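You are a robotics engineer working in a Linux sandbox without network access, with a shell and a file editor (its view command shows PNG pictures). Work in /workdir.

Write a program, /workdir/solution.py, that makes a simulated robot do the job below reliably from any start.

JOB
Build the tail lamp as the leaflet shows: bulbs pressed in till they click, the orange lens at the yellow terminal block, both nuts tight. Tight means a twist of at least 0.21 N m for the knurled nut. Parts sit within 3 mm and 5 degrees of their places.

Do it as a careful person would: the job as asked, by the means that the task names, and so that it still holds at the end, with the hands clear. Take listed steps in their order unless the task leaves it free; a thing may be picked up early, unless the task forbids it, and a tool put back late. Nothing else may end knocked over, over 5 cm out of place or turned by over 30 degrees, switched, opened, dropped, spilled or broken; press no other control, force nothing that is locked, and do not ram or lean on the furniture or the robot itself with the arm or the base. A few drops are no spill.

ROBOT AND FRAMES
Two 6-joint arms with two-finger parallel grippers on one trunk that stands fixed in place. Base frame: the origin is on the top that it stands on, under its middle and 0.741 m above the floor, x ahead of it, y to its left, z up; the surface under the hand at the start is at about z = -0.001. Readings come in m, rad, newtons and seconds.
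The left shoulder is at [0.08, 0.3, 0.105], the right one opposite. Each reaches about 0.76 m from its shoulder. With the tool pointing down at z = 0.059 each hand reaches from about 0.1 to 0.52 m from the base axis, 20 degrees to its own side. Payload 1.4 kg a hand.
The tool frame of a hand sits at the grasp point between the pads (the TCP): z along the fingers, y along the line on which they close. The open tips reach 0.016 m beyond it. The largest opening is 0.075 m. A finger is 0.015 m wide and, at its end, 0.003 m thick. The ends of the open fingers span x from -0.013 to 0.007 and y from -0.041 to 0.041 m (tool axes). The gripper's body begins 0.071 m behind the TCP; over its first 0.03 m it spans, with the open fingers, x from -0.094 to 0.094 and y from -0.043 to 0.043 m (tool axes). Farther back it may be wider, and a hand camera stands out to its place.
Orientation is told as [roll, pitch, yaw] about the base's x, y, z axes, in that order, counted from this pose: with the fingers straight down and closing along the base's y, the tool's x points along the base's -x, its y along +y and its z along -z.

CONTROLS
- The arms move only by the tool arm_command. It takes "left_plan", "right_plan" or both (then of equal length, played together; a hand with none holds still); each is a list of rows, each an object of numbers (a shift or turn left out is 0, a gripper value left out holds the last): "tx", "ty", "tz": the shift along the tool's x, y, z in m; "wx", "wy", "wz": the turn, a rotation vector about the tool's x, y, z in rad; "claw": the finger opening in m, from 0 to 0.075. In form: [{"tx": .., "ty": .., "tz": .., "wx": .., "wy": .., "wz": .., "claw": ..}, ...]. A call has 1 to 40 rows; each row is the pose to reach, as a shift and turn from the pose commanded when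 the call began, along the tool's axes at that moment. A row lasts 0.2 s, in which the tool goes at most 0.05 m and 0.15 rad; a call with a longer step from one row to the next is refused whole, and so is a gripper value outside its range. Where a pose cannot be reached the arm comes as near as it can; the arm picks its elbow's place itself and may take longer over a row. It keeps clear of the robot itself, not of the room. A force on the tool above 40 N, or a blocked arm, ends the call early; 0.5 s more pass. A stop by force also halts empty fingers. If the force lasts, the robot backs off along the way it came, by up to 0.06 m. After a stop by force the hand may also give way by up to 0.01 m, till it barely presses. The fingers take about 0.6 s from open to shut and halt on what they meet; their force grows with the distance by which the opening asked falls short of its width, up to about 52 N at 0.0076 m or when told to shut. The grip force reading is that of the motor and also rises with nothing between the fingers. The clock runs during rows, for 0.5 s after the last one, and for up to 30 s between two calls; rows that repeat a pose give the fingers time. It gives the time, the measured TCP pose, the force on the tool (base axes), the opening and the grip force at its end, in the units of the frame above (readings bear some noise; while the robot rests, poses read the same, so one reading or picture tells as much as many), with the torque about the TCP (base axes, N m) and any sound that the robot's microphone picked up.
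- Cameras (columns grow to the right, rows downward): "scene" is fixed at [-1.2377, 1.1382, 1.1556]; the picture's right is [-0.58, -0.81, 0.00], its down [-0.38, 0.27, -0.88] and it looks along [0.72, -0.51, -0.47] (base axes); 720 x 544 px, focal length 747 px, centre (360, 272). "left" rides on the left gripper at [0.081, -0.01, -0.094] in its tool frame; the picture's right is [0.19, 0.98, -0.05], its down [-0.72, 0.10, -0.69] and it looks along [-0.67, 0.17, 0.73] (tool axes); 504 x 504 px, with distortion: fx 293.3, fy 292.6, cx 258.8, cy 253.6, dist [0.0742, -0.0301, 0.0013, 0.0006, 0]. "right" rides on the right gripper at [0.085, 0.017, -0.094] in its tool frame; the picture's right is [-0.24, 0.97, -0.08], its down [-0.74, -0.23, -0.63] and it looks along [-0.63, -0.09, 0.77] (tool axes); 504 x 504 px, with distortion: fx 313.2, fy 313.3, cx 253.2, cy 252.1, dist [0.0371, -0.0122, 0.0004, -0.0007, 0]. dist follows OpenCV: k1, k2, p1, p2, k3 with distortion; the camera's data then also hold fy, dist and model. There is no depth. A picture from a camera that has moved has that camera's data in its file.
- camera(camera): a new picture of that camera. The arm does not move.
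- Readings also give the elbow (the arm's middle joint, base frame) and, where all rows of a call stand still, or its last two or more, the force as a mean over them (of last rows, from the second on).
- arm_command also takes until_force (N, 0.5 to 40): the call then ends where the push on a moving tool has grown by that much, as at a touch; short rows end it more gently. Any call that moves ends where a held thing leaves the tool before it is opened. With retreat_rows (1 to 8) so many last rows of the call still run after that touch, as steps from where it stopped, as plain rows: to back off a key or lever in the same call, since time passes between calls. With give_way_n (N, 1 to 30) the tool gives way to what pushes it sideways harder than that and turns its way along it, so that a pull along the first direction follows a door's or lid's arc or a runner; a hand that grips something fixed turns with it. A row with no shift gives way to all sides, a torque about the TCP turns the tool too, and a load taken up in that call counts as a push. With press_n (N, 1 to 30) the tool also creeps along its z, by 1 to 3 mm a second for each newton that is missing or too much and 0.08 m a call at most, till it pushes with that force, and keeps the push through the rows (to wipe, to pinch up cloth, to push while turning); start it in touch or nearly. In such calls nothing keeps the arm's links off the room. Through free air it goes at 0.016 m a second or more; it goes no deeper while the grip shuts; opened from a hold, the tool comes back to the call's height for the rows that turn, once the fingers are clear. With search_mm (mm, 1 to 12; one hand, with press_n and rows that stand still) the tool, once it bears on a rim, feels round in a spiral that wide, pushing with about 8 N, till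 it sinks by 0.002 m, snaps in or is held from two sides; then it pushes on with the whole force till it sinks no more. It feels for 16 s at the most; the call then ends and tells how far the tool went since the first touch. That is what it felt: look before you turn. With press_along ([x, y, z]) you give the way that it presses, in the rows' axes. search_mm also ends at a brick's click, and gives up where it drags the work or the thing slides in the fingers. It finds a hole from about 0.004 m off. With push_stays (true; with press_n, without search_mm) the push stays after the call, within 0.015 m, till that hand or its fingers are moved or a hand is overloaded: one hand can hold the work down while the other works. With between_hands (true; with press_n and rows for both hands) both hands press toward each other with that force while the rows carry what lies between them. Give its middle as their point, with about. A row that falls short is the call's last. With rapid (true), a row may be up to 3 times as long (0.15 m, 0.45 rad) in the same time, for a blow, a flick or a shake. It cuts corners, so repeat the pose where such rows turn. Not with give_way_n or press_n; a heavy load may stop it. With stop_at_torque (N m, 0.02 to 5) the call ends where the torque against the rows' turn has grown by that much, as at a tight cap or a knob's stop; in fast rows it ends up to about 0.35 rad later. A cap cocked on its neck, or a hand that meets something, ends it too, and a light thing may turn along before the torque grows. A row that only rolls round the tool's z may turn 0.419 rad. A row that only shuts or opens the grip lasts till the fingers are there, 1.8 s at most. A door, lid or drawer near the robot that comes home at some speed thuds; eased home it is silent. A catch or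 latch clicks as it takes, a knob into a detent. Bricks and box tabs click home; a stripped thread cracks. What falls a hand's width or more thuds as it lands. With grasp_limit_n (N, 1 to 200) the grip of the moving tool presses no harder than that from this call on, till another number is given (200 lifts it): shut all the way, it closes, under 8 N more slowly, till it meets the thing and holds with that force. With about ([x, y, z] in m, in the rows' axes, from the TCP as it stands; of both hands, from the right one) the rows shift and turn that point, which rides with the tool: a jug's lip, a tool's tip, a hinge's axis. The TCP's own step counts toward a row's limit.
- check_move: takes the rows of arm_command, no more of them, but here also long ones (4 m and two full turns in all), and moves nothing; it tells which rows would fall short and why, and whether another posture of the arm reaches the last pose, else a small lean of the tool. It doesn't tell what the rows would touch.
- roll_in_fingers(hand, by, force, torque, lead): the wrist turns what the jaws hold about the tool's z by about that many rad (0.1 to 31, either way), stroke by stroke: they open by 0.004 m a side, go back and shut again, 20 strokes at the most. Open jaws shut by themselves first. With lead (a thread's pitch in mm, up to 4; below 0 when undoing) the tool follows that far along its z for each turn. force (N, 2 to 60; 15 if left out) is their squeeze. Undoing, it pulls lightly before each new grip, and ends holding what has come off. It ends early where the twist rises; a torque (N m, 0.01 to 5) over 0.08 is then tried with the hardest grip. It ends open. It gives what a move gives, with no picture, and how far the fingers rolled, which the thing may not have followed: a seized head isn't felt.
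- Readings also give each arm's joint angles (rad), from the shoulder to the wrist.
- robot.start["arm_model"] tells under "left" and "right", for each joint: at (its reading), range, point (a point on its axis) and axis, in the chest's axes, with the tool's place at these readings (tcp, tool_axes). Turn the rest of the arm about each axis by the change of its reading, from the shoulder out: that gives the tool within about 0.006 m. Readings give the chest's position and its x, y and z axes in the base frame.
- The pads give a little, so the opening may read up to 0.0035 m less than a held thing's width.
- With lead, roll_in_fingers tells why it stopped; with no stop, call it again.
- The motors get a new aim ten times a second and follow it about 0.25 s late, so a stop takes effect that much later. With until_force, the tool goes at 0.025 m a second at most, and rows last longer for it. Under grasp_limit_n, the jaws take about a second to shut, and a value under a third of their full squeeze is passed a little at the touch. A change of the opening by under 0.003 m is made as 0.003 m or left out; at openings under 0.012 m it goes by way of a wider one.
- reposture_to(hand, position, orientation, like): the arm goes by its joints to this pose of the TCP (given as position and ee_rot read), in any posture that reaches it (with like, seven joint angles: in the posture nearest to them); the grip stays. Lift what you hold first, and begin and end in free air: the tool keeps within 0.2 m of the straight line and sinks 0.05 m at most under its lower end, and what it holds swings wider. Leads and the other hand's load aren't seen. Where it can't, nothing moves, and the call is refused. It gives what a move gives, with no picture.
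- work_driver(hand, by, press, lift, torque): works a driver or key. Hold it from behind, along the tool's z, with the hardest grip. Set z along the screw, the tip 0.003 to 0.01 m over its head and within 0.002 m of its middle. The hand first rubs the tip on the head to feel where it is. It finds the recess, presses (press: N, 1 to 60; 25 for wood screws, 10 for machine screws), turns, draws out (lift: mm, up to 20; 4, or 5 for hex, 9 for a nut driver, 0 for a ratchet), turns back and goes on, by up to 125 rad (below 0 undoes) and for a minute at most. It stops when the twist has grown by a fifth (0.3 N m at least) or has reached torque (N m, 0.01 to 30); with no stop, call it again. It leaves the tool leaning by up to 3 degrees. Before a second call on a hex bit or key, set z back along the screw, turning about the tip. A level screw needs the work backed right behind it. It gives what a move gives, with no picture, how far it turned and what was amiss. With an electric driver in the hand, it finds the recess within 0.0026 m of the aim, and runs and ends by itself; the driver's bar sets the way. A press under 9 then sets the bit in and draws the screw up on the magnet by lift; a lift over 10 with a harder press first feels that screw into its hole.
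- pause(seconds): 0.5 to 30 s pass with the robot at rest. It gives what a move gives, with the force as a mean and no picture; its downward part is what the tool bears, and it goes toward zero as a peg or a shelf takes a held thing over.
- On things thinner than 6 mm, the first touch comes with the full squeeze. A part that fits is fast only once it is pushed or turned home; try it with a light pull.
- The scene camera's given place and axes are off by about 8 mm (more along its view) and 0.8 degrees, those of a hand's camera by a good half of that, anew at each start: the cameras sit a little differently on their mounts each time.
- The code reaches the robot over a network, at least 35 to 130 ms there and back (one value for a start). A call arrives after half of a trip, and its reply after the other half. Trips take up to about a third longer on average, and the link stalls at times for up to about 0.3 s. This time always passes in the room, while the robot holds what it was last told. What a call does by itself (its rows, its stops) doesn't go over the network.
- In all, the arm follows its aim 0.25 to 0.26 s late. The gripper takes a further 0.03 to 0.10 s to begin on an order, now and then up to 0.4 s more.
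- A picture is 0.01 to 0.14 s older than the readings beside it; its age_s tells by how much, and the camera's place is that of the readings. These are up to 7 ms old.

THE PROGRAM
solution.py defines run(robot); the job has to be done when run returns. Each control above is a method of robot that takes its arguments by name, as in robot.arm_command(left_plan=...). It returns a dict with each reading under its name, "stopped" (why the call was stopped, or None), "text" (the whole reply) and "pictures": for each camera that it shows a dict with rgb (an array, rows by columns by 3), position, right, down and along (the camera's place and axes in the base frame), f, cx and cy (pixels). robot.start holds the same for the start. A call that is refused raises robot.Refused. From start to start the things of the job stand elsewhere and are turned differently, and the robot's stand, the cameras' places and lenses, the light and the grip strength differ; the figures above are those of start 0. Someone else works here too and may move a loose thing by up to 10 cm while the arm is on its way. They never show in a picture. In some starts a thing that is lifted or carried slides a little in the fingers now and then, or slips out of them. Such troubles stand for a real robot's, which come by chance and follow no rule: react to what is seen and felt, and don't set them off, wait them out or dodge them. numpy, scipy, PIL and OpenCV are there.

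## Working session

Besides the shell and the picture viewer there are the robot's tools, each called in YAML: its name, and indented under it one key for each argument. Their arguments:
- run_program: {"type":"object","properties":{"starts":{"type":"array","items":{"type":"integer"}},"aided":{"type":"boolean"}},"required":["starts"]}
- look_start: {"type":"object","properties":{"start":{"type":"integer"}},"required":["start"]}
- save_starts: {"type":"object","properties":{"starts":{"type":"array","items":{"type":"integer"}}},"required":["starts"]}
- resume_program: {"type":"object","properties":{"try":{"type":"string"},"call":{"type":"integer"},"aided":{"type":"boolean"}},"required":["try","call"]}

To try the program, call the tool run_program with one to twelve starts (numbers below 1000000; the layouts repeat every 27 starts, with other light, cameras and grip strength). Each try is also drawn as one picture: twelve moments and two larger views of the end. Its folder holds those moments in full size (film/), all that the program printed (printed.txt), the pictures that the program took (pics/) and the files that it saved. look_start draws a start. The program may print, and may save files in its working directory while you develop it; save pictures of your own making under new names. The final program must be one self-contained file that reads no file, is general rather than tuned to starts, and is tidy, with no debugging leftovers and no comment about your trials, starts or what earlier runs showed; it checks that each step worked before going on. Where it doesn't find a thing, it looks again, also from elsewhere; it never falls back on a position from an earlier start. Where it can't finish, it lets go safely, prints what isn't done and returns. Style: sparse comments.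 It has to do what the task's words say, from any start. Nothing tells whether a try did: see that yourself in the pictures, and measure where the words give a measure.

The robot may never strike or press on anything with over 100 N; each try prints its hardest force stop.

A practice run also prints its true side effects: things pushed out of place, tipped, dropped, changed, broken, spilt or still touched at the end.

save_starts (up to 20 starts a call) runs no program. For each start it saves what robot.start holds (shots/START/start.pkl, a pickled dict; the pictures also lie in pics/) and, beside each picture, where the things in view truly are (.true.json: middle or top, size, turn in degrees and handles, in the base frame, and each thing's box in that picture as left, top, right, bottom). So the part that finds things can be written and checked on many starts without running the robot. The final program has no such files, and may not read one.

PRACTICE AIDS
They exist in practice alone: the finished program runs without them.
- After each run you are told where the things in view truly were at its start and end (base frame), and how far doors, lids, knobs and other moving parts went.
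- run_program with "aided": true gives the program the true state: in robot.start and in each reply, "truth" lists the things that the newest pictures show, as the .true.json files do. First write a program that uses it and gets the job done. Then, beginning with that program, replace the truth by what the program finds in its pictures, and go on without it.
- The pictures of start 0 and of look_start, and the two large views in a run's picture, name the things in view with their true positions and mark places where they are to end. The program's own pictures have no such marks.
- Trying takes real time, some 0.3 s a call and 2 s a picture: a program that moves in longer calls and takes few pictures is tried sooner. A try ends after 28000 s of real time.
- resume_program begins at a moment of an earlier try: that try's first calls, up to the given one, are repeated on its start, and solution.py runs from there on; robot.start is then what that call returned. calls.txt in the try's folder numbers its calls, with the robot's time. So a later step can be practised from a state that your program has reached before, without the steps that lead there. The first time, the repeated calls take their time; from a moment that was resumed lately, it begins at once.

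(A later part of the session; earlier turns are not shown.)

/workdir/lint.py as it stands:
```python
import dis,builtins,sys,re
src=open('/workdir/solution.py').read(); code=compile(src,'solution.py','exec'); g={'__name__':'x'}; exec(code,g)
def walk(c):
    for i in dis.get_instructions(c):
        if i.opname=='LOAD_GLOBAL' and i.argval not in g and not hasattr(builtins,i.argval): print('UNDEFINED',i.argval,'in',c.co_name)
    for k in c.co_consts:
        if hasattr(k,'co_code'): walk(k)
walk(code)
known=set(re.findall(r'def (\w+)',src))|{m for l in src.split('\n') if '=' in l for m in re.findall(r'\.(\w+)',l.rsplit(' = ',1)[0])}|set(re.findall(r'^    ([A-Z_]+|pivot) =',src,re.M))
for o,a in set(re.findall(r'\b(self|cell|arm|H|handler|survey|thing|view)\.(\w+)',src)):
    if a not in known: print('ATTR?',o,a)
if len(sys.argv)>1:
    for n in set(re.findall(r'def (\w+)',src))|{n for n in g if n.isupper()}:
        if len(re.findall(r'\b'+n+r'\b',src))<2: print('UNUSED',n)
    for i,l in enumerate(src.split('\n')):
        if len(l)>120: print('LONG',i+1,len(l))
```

```bash
cd /workdir && ls && wc -l src/*.py dev/*.py && cat build.sh lg ed.py
```

```text
__pycache__
build.sh
dev
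ed.py
lg
lint.py
mont.py
pics
runs
shots
show_truth.py
solution.py
src
start0
summ.py
v
   101 src/a_geom.py
   255 src/b_shapes.py
   239 src/c_arm.py
   326 src/d_vision.py
   370 src/e_cell.py
   153 src/f_survey.py
   190 src/g_job.py
    69 dev/base0.py
    40 dev/dbg.py
    85 dev/hooks.py
    12 dev/plot.py
    11 dev/r_cal.py
    23 dev/r_cal2.py
    18 dev/r_cal3.py
    12 dev/r_p1.py
    16 dev/r_p2.py
     8 dev/r_p3.py
    20 dev/r_p4.py
     7 dev/r_p5.py
    22 dev/stats.py
     9 dev/t1.py
    32 dev/t10.py
    37 dev/t11.py
    20 dev/t12.py
    23 dev/t13.py
    28 dev/t14.py
    32 dev/t15.py
    22 dev/t16.py
    18 dev/t17.py
     7 dev/t18.py
    51 dev/t2.py
    26 dev/t20.py
    13 dev/t21.py
    14 dev/t22.py
    17 dev/t23.py
    17 dev/t24.py
    10 dev/t25.py
     5 dev/t26.py
    25 dev/t27.py
    34 dev/t28.py
    34 dev/t3.py
    50 dev/t4.py
    22 dev/t5.py
    64 dev/t6.py
     9 dev/t7.py
     8 dev/t8.py
    21 dev/t9.py
    63 dev/vis0.py
  2688 total
#!/bin/bash
cd /workdir; cat src/[a-g]_*.py > solution.py
for f in "$@"; do cat dev/$f.py >> solution.py; done
python3 lint.py
#!/bin/bash
# lg RUN START [tail] [width]
grep -v "CHECKPOINT\|^    \|^  File\|^\['hous\|^Traceback" /workdir/runs/$1_start$2/log.txt | grep -v "settle.* in [012] " | sed "s/  */ /g; s/, 'stopped in.*//" | tail -n ${3:-30} | cut -c1-${4:-200}
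def sub(path, old, new):
    path='/workdir/src/'+[f for f in __import__('os').listdir('/workdir/src') if f.startswith(path+'_')][0] if len(path)==1 else path
    s=open(path).read(); assert s.count(old)==1,(path,s.count(old),old); open(path,'w').write(s.replace(old,new))
def cut(path, a, b, new):
    path='/workdir/src/'+[f for f in __import__('os').listdir('/workdir/src') if f.startswith(path+'_')][0] if len(path)==1 else path
    s=open(path).read(); assert s.count(a)==1,(a,s.count(a)); i=s.index(a); j=len(s) if b is None else s.index(b,i+1); open(path,'w').write(s[:i]+new+s[j:])
```

```bash
cd /workdir && cat src/a_geom.py src/b_shapes.py src/c_arm.py
```

```text
"""Builds the tail lamp: reflector, bulbs, gasket, lenses, bezel, nuts.

The arms first calibrate themselves against the housing. From then on every part is located by
fitting its outline to the hand cameras' pictures: where it lies, in the hand, and in its seat.
"""
import itertools

import cv2
import numpy as np
from numpy.linalg import inv, norm
from scipy.linalg import block_diag
from scipy.optimize import least_squares
from scipy.spatial.transform import Rotation

cv2.setNumThreads(1)
RNG = np.random.default_rng(0)
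MM = 0.001
X, Y, Z = np.eye(3)
FINGERS_DOWN = np.diag([-1.0, 1.0, -1.0])


class Setback(Exception):
    """A step went wrong in a way that another attempt may mend."""


# ---------------------------------------------------------------- geometry

def turn(v):
    return Rotation.from_rotvec(v).as_matrix()


def about(axis, angle):
    return turn(np.multiply.outer(angle, axis))


def turn_of(R):
    return Rotation.from_matrix(R[..., :3, :3]).as_rotvec()


def unit(v):
    return v / (norm(v, axis=-1, keepdims=True) + 1e-12)


def between(a, b):
    return np.arccos(np.clip((unit(a) * unit(b)).sum(-1), -1, 1))


def swing(a, b):
    """The shortest turn that takes direction a to direction b."""
    return turn(unit(np.cross(a, b + 1e-7 * (X + Y))) * np.asarray(between(a, b))[..., None])


def pose(p=np.zeros(3), R=np.eye(3)):
    p = np.asarray(p, float)
    T = np.zeros(np.broadcast_shapes(p.shape[:-1], R.shape[:-2]) + (4, 4))
    T[..., :3, :3], T[..., :3, 3], T[..., 3, 3] = R, p, 1
    return T


def put(T, P):
    P = np.asarray(P, float)
    if P.ndim == 1:
        return T[..., :3, :3] @ P + T[..., :3, 3]
    return P @ np.swapaxes(T[..., :3, :3], -1, -2) + T[..., None, :3, 3]


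def twist(x, pivot):
    """The motion that shifts the pivot by x[:3] and turns about it by x[3:]."""
    R = turn(x[..., 3:])
    return pose(pivot + x[..., :3] - R @ pivot, R)


def twist_of(T, pivot):
    return np.concatenate([put(T, pivot) - pivot, turn_of(T)], -1)


def shifted(T, d):
    return pose(d) @ T


def line(A, B, step=0.01):
    """Poses on the straight way from A to B, without A."""
    x = twist_of(B @ inv(A), A[:3, 3])
    n = int(max(norm(x[:3]), 0.2 * norm(x[3:])) / step) + 1
    return twist(np.outer(np.arange(1, n + 1) / n, x), A[:3, 3]) @ A


def grid(*axes):
    return np.stack(np.meshgrid(*axes, indexing='ij'), -1).reshape(-1, len(axes))


def ring(r, z, n=8):
    a = np.arange(n) * 2 * np.pi / n
    return np.c_[r * np.cos(a), r * np.sin(a), np.full(n, z)]


def to_segment(P, a, b):
    u = np.clip(((P - a) * (b - a)).sum(-1) / ((b - a) ** 2).sum(-1), 0, 1)
    return norm(P - a - u[..., None] * (b - a), axis=-1)


# ---------------------------------------------------------------- shapes, in mm at nominal size

def circle(centre, r):
    a = np.linspace(0, 2 * np.pi, int(10 + 1.1 * r), endpoint=False)
    N = np.c_[np.cos(a), np.sin(a), 0 * a]
    return np.asarray(centre) + r * N, N


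def along_rim(N):
    return N[:, [1, 0, 2]] * [-1, 1, 0]


def stroke(a, b, n):
    a, b = np.array(a, float), np.array(b, float)
    return a + np.outer((np.arange(n) + 0.5) / n, b - a), np.tile(unit(b - a), (n, 1))


def joined(pieces):
    return tuple(np.concatenate(column) for column in zip(*pieces))


def span(start, step, low, high):
    step = np.where(np.abs(step) < 1e-9, 1e-9, step)
    a, b = (low - start) / step, (high - start) / step
    return np.minimum(a, b), np.maximum(a, b)


def chord(start, step, r):
    a, b = (step ** 2).sum(-1) + 1e-12, step @ start
    root = np.sqrt(np.maximum(b * b - a * (start @ start - r * r), 0))
    return (-b - root) / a, (-b + root) / a


def overlap(*spans):
    """Where rays from the eye (0) to their points (1) are inside all of the spans."""
    low, high = np.max([s[0] for s in spans], 0), np.min([s[1] for s in spans], 0)
    return np.maximum(low, 0), np.minimum(high, 1)


def outside(a, b):
    return np.hypot(np.maximum(a, 0), np.maximum(b, 0)) + np.minimum(np.maximum(a, b), 0)


class Drum:
    def __init__(self, r, z0, z1, x=0.0, rims=(0, 1), bore=0.0):
        self.r, self.z, self.c, self.rims, self.bore = r, (z0, z1), np.array([x, 0.0]), rims, bore

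    def edges(self, eye):
        d = eye[:2] - self.c
        half = np.arccos(min(1, self.r / (norm(d) + 1e-9)))
        pieces = []
        for a in np.arctan2(d[1], d[0]) + np.array([-half, half]):
            x, y = self.c + self.r * np.array([np.cos(a), np.sin(a)])
            count = int((self.z[1] - self.z[0]) * norm(d) / norm(eye - [*self.c, self.z[0]]) / 2) if half else 0
            pieces.append(stroke((x, y, self.z[0]), (x, y, self.z[1]), count))
        for end in self.rims:
            for r in filter(None, (self.r, self.bore)):
                P, N = circle([*self.c, self.z[end]], r)
                pieces.append((P, along_rim(N)))
        return joined(pieces)

    def hides(self, eye, P):
        d = P - eye
        low, high = overlap(chord(eye[:2] - self.c, d[:, :2], self.r - 0.2),
                            span(eye[2], d[:, 2], self.z[0] + 0.2, self.z[1] - 0.2))
        return low < high

    def distance(self, P):
        return outside(norm(P[..., :2] - self.c, axis=-1) - self.r,
                       np.maximum(self.z[0] - P[..., 2], P[..., 2] - self.z[1]))


class Ball:
    """A sphere or the cap of one above a floor; with some fullness its outline is that of a barrel."""

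    def __init__(self, r, z, floor=-np.inf, fullness=0.0):
        self.r, self.c, self.floor, self.fullness = r, z * Z, floor, fullness

    def edges(self, eye):
        e = eye - self.c
        k = min(self.r / norm(e), 0.99)
        R, N = swing(Z, e), circle(0 * Z, 2 * self.r)[1]
        n = (N * np.sqrt(1 - k * k) + k * Z) @ R.T
        parts = np.c_[norm(n[:, :2], axis=1), np.abs(n[:, 2])] + 1e-9
        power = 2 - self.fullness
        gain = (parts / norm(parts, power, axis=1, keepdims=True)) ** (power - 1) / parts
        P = self.c + self.r * n * gain[:, [0, 0, 1]]
        keep = P[:, 2] > self.floor
        return P[keep], (along_rim(N) @ R.T)[keep]

    def hides(self, eye, P):
        d = P - eye
        low, high = overlap(chord(eye - self.c, d, self.r - 0.2), span(eye[2], d[:, 2], self.floor + 0.2, 1e9))
        return low < high

    def distance(self, P):
        return np.maximum(norm(P - self.c, axis=-1) - self.r, self.floor - P[..., 2])


class Slab:
    """A flat block with rounded corners and holes along its middle line. Lips are holes that show no wall."""

    def __init__(self, a, b, z0, z1, corner=0.5, at=(0, 0), holes=(), lips=(), rims=(0, 1), step=7.0):
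        self.half, self.z, self.corner, self.c = np.array([a, b]), (z0, z1), corner, np.array(at, float)
        self.holes, self.lips, self.rims = holes, lips, rims
        pieces = []
        for sign in (1, -1):
            for p, q in (((a - corner, b, 0), (corner - a, b, 0)), ((a, corner - b, 0), (a, b - corner, 0))):
                length = norm(np.subtract(p, q))
                P, T = stroke(sign * np.array(p), sign * np.array(q), int(length / step + min(length / 8, 4)) + 1)
                pieces.append((P, -along_rim(T)))
        if corner > 4:
            N = circle(0 * Z, 2)[1] @ about(Z, np.pi / 12)
            pieces.append((np.sign(N) * [a - corner, b - corner, 0] + corner * N, N))
        for x, r in (*holes, *lips):
            P, N = circle(x * X, r)
            pieces.append((P, -N))
        P, self.N = joined(pieces)
        self.wall = (z1 - z0) * (np.arange(len(P), 0, -1) > sum(len(circle(Z, r)[0]) for _, r in lips))
        self.P = P + [*at, 0]

    def edges(self, eye):
        ray = eye - self.P - self.z[1] * Z
        wall_px = 290 * self.wall * (ray * self.N).sum(1) / (ray ** 2).sum(1)
        pieces = [(self.P[:0], self.N[:0])]
        for end in self.rims:
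            facing = (eye[2] > self.z[end]) == bool(end)
            keep = (wall_px > 1.8) | (facing & (wall_px < 0.9))
            pieces.append((self.P[keep] + self.z[end] * Z, along_rim(self.N[keep])))
        return joined(pieces)

    def hides(self, eye, P):
        d = P - eye
        inner = self.half - 0.3 * self.corner - 0.2
        low, high = overlap(*(span(eye[i] - self.c[i], d[:, i], -inner[i], inner[i]) for i in (0, 1)),
                            span(eye[2], d[:, 2], self.z[0] + 0.1, self.z[1] - 0.1))
        hidden = low < high
        ends = eye[:2] - self.c + np.stack([low, high])[..., None] * d[:, :2]
        for x, r in self.holes:
            hidden &= (norm(ends - [x, 0], axis=-1) > r + 0.2).any(0)
        for x, r in self.lips:
            hidden &= norm(ends[0] - [x, 0], axis=-1) > r + 0.2
        return hidden

    def distance(self, P):
        q = np.abs(P[..., :2] - self.c) - self.half + self.corner
        return outside(outside(q[..., 0], q[..., 1]) - self.corner,
                       np.maximum(self.z[0] - P[..., 2], P[..., 2] - self.z[1]))


SOCKETS, STUDS = (-56.0, 0.0, 56.0), (-112.0, 112.0)
DECK, STUD_TOP, BOARD = 25.0, 55.0, 8.0
GLASS, GLASS_R = 25.7, 11.0
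LEAFLET_LEAN = np.radians(60)
BLOCK = np.array([-82.5, -38.0, 20.0])
STUD_HOLES = [(x, 3.25) for x in STUDS]
SHAPES = {
    'housing': [Slab(131, 30, 0, DECK, 8.4, holes=[(x, 7.45) for x in SOCKETS], rims=(1,))]
               + [Drum(2.85, DECK, STUD_TOP - 1.5, x, rims=()) for x in STUDS],
    'block': [Slab(16.5, 8, 3, BLOCK[2], at=BLOCK[:2], rims=()), Slab(13, 3, 9, 12, at=(BLOCK[0], -49), rims=())],
    'board': [Slab(204.3, 124.3, 0, 0.3, rims=(1,), step=9), Slab(210, 130, -BOARD, 0, rims=())],
    'holders': [Slab(13.5, 13.5, 0, 9, at=(-110, y), rims=()) for y in (-55, 0, 55)],
    'leaflet': [Slab(a, b, -3, 0, at=(0, y), rims=(1,), step=20)
                for a, b, y in ((210, 151, 151), (67.5, 132, 142), (204, 44, 142))],
    'reflector': [Slab(128, 28, 0, 4, 8.5, holes=STUD_HOLES + [(x, 9) for x in SOCKETS])],
    'gasket': [Slab(128, 28, 0, 6, 8.5, holes=STUD_HOLES + [(x, 21) for x in SOCKETS])],
    'bezel': [Slab(128, 28, 0, 5, 8.5, holes=STUD_HOLES, lips=[(x, r) for x in SOCKETS for r in (21.7, 24.2)])],
    'lens': [Drum(20.3, 0, 6.5, rims=(0,)), Drum(24.5, 6.5, 9), Drum(20.5, 9, 22), Ball(38, -10, 22)],
    'bulb': [Drum(7, 0, 16, rims=(0,)), Ball(GLASS_R, GLASS, fullness=0.3)],
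    'glass': [Ball(GLASS_R, 0)],
    'nut': [Drum(8, 0, 5.5, rims=(0,)), Drum(13, 5.5, 16, bore=2.8)],
}
MIDDLE_AND_REACH = {'housing': (20, 140), 'block': (20, 115), 'board': (0, 250), 'holders': (0, 145),
                    'leaflet': (0, 380), 'reflector': (2, 132), 'gasket': (3, 132), 'bezel': (2, 132),
                    'lens': (14, 27), 'bulb': (GLASS, 27), 'glass': (0, 12), 'nut': (10, 16)}
PLATES = ('reflector', 'gasket', 'bezel')
LOAD_BALLS = {'lens': np.array([(x, y, 12, 14) for x in (-9, 9) for y in (-9, 9)]), 'nut': np.array([(0, 0, 8, 15)]),
              'bulb': np.array([(0, 0, GLASS, GLASS_R), (0, 0, 6, 9)]),
              **dict.fromkeys(PLATES, grid(np.linspace(-122, 122, 13), (-22, 0, 22), (3,), (7,)))}


class Thing:
    def __init__(self, kind, T, k, name=None):
        self.kind, self.k, self.name, self.shape = kind, k, name or kind, SHAPES[kind]
        self.carrier, self.relative, self.seat = None, T, None

    @property
    def T(self):
        return self.carrier.T @ self.relative if self.carrier else self.relative

    @T.setter
    def T(self, T):
        self.relative = inv(self.carrier.T) @ T if self.carrier else T

    def ride(self, carrier):
        """From now on the thing moves with the carrier, or by itself if that is None."""
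        self.carrier, self.T = carrier, self.T
        return self

    def at(self, P):
        return put(self.T, np.asarray(P) * self.k)

    def local(self, P):
        return (P - self.T[:3, 3]) @ self.T[:3, :3] / self.k

    @property
    def pivot(self):
        return self.at(MIDDLE_AND_REACH[self.kind][0] * Z)

    @property
    def reach(self):
        return MIDDLE_AND_REACH[self.kind][1] * self.k

    @property
    def axis(self):
        return self.T[:3, 2]

    def hides(self, eye, P):
        eye, P = self.local(eye), self.local(P)
        return np.any([part.hides(eye, P) for part in self.shape], 0)

    def edges(self, eye):
        P, tangent = joined([part.edges(self.local(eye)) for part in self.shape])
        P = self.at(P)
        seen = ~self.hides(eye, P)
        return P[seen], tangent[seen] @ self.T[:3, :3].T

    def distance(self, P):
        P = self.local(P)
        return self.k * np.min([part.distance(P) for part in self.shape], 0)


# The hand, in mm in the tool's frame; a finger's y counts outward from its pad.
TIP = 0.016
FINGER_SECTIONS = [(16.5, -5, 3), (-6, -23, 6.5), (-30, -50, 17), (-44, -76, 24), (-51, -93, 29), (-63, -93, 29)]
FINGER_BALLS = np.array(
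    [(x, 1.5, 14.5, 1.6) for x in (5.5, 1.5, -3)] + [(x, 2, 9, 2.2) for x in (5, -1, -7)]
    + [(x, 2.5, 2, 2.7) for x in (4.5, -4, -12.5)] + [(x, 3, -7, 3.5) for x in (4, -8, -20)]
    + [(x, 5.5, -19, 6) for x in (2, -13, -28)] + [(x, 9, -35, 10) for x in (-2, -23, -44)]
    + [(x, y, -56, 8) for x in (0, -30, -60, -86) for y in (6, 21)])
BODY_BALLS = np.array([(x, y, -75, 13) for x in (-4, -40, -76) for y in (-31, 0, 31)]
                      + [(-44, 0, z, 33) for z in (-105, -135, -170)] + [(10, 0, -121, 12), (45, 0, -116, 14)])


def hand_balls(gap):
    fingers = [(FINGER_BALLS * MM + [0, gap / 2, 0, 0]) * [1, side, 1, 1] for side in (1, -1)]
    return np.vstack(fingers + [BODY_BALLS * MM])


def hand_hulls(gap):
    rings = [grid((7.3, x), (0, y), (z,)) * MM + gap / 2 * Y for z, x, y in FINGER_SECTIONS]
    hulls = [np.vstack(pair) * [1, side, 1] for pair in zip(rings, rings[1:]) for side in (1, -1)]
    return hulls + [grid((11, -90), (-48, 48), (-60, -87)) * MM]


# ---------------------------------------------------------------- one arm

class Arm:
    """Kinematics and motion. Joint angles are as the motors read them; poses are the calibrated ones."""
    JOINTS = [0, 1, 3, 4, 5, 6]
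    SQUARE = np.array([0, 0, 1, 1, 1, 0]) * np.pi / 2
    STIFFNESS = np.array([80, 80, 80, 40, 10, 10])  # N m per rad
    DRAG = np.array([0.36, 0.28, 0.22, 0.22, 0.07, 0.065])  # N m, and a share of the load on top
    SCATTER = 0.002
    SAG = np.array([0, 0.7, 1.5, 4.1, 5.5, 0]) * 1e-3  # rad per N m that the motors don't see
    PLAY_UNDER_WEIGHT = np.array([0, 4.5, 0, 1.9, 2.6, 0]) * 1e-3
    PLAY = np.array([2.8, 0.7, 0.2, 0.4, 0.9, 1.0]) * 1e-3

    def __init__(self, robot, side):
        self.robot, self.side = robot, side
        start = robot.start
        model = start['arm_model'][side]
        self.limits = np.array(model['range'])[self.JOINTS]
        self.measure_links(model, np.array(start['chest position']))
        self.read(start)
        self.aim, self.play, self.bias = self.q.copy(), np.zeros(6), np.zeros(6)
        self.mount = inv(self.reading) @ View(start['pictures'][side]).T
        self.stand, self.offset, self.trim = np.eye(4), np.zeros(6), np.eye(4)
        self.mask_margin = 14
        self.held = self.grip = None

    def measure_links(self, model, chest):
        T, points, axes = np.eye(4), [], []
        for j, angle in zip(self.JOINTS, self.SQUARE):
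            point, axis = model['point'][j] + chest, unit(np.array(model['axis'][j]))
            points.append(put(T, point))
            axes.append(T[:3, :3] @ axis)
            T = T @ twist(np.r_[0, 0, 0, axis * (angle - model['at'][j])], point)
        self.points, self.axes = np.array(points), np.round(axes)
        self.home = pose(put(T, model['tcp'] + chest), FINGERS_DOWN)
        self.points[4] = self.points[5] = [points[5][0], points[5][1], points[4][2]]
        self.base = self.points[0] * [1, 1, 0]

    def links(self, q):
        T, frames = np.eye(4), []
        for j in range(6):
            R = about(self.axes[j], q[..., j] - self.SQUARE[j])
            T = T @ pose(self.points[j] - R @ self.points[j], R)
            frames.append(T)
        return frames

    def forward(self, q):
        return self.links(q)[5] @ self.home

    def jacobian(self, q, point):
        frames = self.links(q)
        axes = np.array([T[:3, :3] @ a for T, a in zip(frames, self.axes)])
        points = np.array([put(T, p) for T, p in zip(frames, self.points)])
        return np.vstack([np.cross(axes, point - points).T, axes.T])

    def inverse(self, T):
        M = T @ inv(self.home)
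        shoulder, elbow, wrist, hub = (complex(p[0], -p[2]) for p in self.points[1:5] - self.base)
        w = put(M, self.points[4]) - self.base
        heading = np.arctan2(w[..., 1], w[..., 0])
        R = about(Z, -heading) @ M[..., :3, :3]
        pitch = np.arctan2(R[..., 0, 2], R[..., 2, 2])
        goal = np.hypot(w[..., 0], w[..., 1]) - 1j * w[..., 2] - (hub - wrist) * np.exp(1j * pitch) - shoulder
        upper, fore = elbow - shoulder, wrist - elbow
        cosine = (abs(goal) ** 2 - abs(upper) ** 2 - abs(fore) ** 2) / (2 * abs(upper * fore))
        bend = np.arccos(np.clip(cosine, -1, 1)) - np.angle(fore / upper)
        lean = np.angle(goal / (upper + fore * np.exp(1j * bend)))
        angles = [heading, lean, bend, pitch - lean - bend, -np.arcsin(np.clip(R[..., 1, 2], -1, 1)),
                  np.arctan2(R[..., 1, 0], R[..., 1, 1])]
        return np.stack(angles, -1) * self.axes.sum(1) + self.SQUARE

    def weight(self, q):
        frames = self.links(q)
        P = [put(T, p) for T, p in zip(frames, self.points)]
        masses = [(0, P[0]), (1.3, (P[1] + P[2]) / 2), (1.0, (P[2] + P[3]) / 2), (0.45, (P[3] + P[4]) / 2),
                  (0.4, P[5]), (0.8, put(frames[5] @ self.home, [-0.04, 0, -0.1]))]
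        moments = [np.cross(sum(m * (at - P[j]) for m, at in masses[j:]), -9.81 * Z) for j in range(6)]
        return np.stack([(T[..., :3, :3] @ a * M).sum(-1) for T, a, M in zip(frames, self.axes, moments)], -1)

    def friction(self, q):
        """How far each joint trails its aim."""
        return (self.DRAG + 0.085 * np.abs(self.weight(q))) / self.STIFFNESS

    def sag(self, q):
        torque = self.weight(q)
        return self.SAG * torque + self.PLAY_UNDER_WEIGHT * np.tanh(torque / 0.1)

    def tool_at(self, q):
        return self.trim @ self.stand @ self.forward(q + self.offset + self.sag(q))

    def joints_for(self, T):
        q = self.inverse(inv(self.trim @ self.stand) @ T) - self.offset
        return q - self.sag(q)

    @property
    def tool(self):
        return self.tool_at(self.q + self.play)

    def leeway(self, q):
        """The least room that a joint has to its end, or the elbow to being straight."""
        low = np.maximum(self.limits[:, 0], [-9, -9, 0.42, -9, -9, -9])
        return np.minimum(q - low, self.limits[:, 1] - q).min(-1)

    def balls(self, q, gap):
        """Centres and radii of balls that stand for the hand and the arm; the camera's comes first."""
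        frames = [self.trim @ self.stand @ T for T in self.links(q + self.offset + self.sag(q))]
        hand = np.vstack([[*put(self.mount, -0.013 * Z), 0.019], hand_balls(gap)])
        shoulder, elbow, wrist, hub = self.points[1:5]
        steps = np.linspace(0, 1, 6)[:, None]
        arm = [put(frames[1], shoulder + steps * (elbow - shoulder)),
               put(frames[2], wrist + steps * (elbow - wrist) * X), put(frames[3], [hub + 0.06 * X, wrist + 0.04 * X])]
        centres = np.concatenate([put(frames[5] @ self.home, hand[:, :3])] + arm, -2)
        return centres, np.r_[hand[:, 3], np.full(14, 0.042)]

    def read(self, reply):
        self.reply = reply
        value = lambda name: np.array(reply[f'{self.side}_{name}'], float)
        self.reading = pose(value('position'), Rotation.from_euler('xyz', value('ee_rot')).as_matrix() @ FINGERS_DOWN)
        self.q = self.inverse(self.reading)
        self.gap, self.force = float(value('finger_gap')), value('contact_force')

    def note(self, reply):
        self.read(reply)
        if self.held:
            self.held.T = self.tool @ self.grip
        return reply

    def rows(self, aims):
        relative = inv(self.forward(self.aim)) @ self.forward(np.array(aims))
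        turns = turn_of(relative)
        for before, v in zip(turns, turns[1:]):
            if norm(v - before) > np.pi:
                v -= 2 * np.pi * unit(v)
        keys = ('tx', 'ty', 'tz', 'wx', 'wy', 'wz')
        return [dict(zip(keys, row)) for row in np.c_[relative[:, :3, 3], turns].round(7).tolist()]

    def command(self, rows, **options):
        return self.note(self.robot.arm_command(**{self.side + '_plan': rows}, **options))

    def send(self, aims, claw=None, **options):
        """Runs the joint aims as rows, and tells whether all of them were carried out."""
        for first in range(0, len(aims), 40):
            part = aims[first:first + 40]
            rows = [row if claw is None else dict(row, claw=float(claw)) for row in self.rows(part)]
            reply = self.command(rows, **options)
            if reply['stopped'] or 'out of reach' in reply['text']:
                self.aim = self.q.copy()
                return False
            self.aim = np.array(part[-1])
            self.play = -self.PLAY * np.tanh((self.aim - self.q) / 0.003)
        return True

    def paced(self, way, speed):
        """Joint waypoints spaced out into rows that start and end gently."""
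        way = np.vstack([self.q, way])
        dense = np.vstack([np.linspace(a, b, 8, endpoint=False) for a, b in zip(way, way[1:])] + [way[-1]])
        T = self.forward(dense)
        effort = np.maximum(norm(np.diff(T[:, :3, 3], axis=0), axis=1) / (0.2 * speed),
                            norm(turn_of(inv(T[:-1]) @ T[1:]), axis=1) / 0.1)
        effort = np.r_[0, np.cumsum(effort + 1e-9)]
        count = int(effort[-1]) + 3
        pace = np.minimum(np.minimum(np.arange(count), np.arange(count)[::-1]) + 1, 3)
        marks = np.cumsum(pace) / pace.sum() * effort[-1]
        return np.array([np.interp(marks, effort, dense[:, j]) for j in range(6)]).T

    def follow(self, way, speed=0.15, **options):
        return self.trace(self.paced(way, speed), **options)

    def trace(self, path, claw=None, free=True, **options):
        """Moves through postures, one a row, each joint's aim leading by what its friction takes."""
        lead, aims = np.zeros(6), []
        for before, q, band in zip(np.vstack([self.q, path]), path, self.friction(path)):
            lead = np.clip(lead + 2 * (q - before), -band, band)
            aims.append(q + lead + self.bias)
        slack = int(np.abs(self.aim - aims[0]).max() / 0.04)
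        done = self.send(list(np.linspace(self.aim, aims[0], slack + 2)[1:-1]) + aims, claw, **options)
        if done and free:
            off = self.q + self.bias - self.aim
            self.bias -= 0.35 * np.where(np.abs(lead) >= band, self.q - path[-1], off - np.clip(off, -band, band))
        return done

    def glide(self, T, speed=0.06, **options):
        way = self.joints_for(line(self.tool, T))
        if self.leeway(way[-1]) < 0:
            raise Setback('a pose is out of reach')
        return self.follow(way, speed, **options)

    def press(self, force, point, steps=10):
        """Leans on what the hand touches at the point, with a force that grows to the given one."""
        J = self.jacobian(self.q + self.offset, point)[:3]
        lead = J.T @ force / self.STIFFNESS
        lead += np.clip(lead, -self.friction(self.q), self.friction(self.q))
        return self.send(np.linspace(self.aim, self.q + self.bias + lead, steps + 1)[1:])

    def relax(self):
        self.send(np.linspace(self.aim, self.q + self.bias, int(np.abs(self.aim - self.q).max() / 0.02) + 2)[1:])

    def miss(self, T, points, tolerance):
        """How far points that ride with the tool are from where T has them, in tolerances, and its Jacobian.

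        The tolerances are: sideways, in height, and in angle.
        """
        across, height, angle = tolerance
        now = put(self.tool, points)
        jacobians = [self.jacobian(self.q + self.offset, p) for p in now]
        W = np.diag(1 / np.array([across, across, height] * len(now) + [angle] * 3))
        return (W @ np.r_[(put(T, points) - now).ravel(), turn_of(T @ inv(self.tool))],
                W @ np.vstack([J[:3] for J in jacobians] + [jacobians[0][3:]]))

    def error(self, T, points, tolerance):
        return norm(self.miss(T, points, tolerance)[0].reshape(-1, 3), axis=1).max()

    def settle(self, T, points, tolerance, tries=12, free=True):
        """Nudges as few joints as will do, till the points are within the tolerance."""
        extra = np.zeros(6)
        for _ in range(tries):
            if self.error(T, points, tolerance) < 1:
                return True
            miss, J = self.miss(T, points, tolerance)
            options = []
            for use in itertools.islice(itertools.product((0, 1), repeat=6), 1, None):
                A = J * use
                step = np.linalg.solve(A.T @ A + 200 * np.eye(6), A.T @ miss)
                options.append((-((A @ step - miss) ** 2).sum() - 0.4 * ((A * self.SCATTER) ** 2).sum(), step))
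            step, before = best_of(options, 1)[0], self.q
            way = np.sign(step)
            lead = way * (self.friction(before) - 0.5 * self.SCATTER) + np.where(extra * way > 0, extra, 0)
            self.send([before + self.bias + step + lead])
            moved = self.q - before
            stuck = (way != 0) & (moved * way < 0.0008)
            extra = np.clip(np.where(stuck, extra + 0.0015 * way, 0), -0.006, 0.006)
            if free:
                self.bias -= np.where(stuck | (way == 0), 0, 0.2 * (moved - step))
        return self.error(T, points, tolerance) < 1

    def fingers(self, gap, force=200):
        self.command([dict(claw=float(np.clip(gap, 0, 0.075)))] * 2, grasp_limit_n=force)
```

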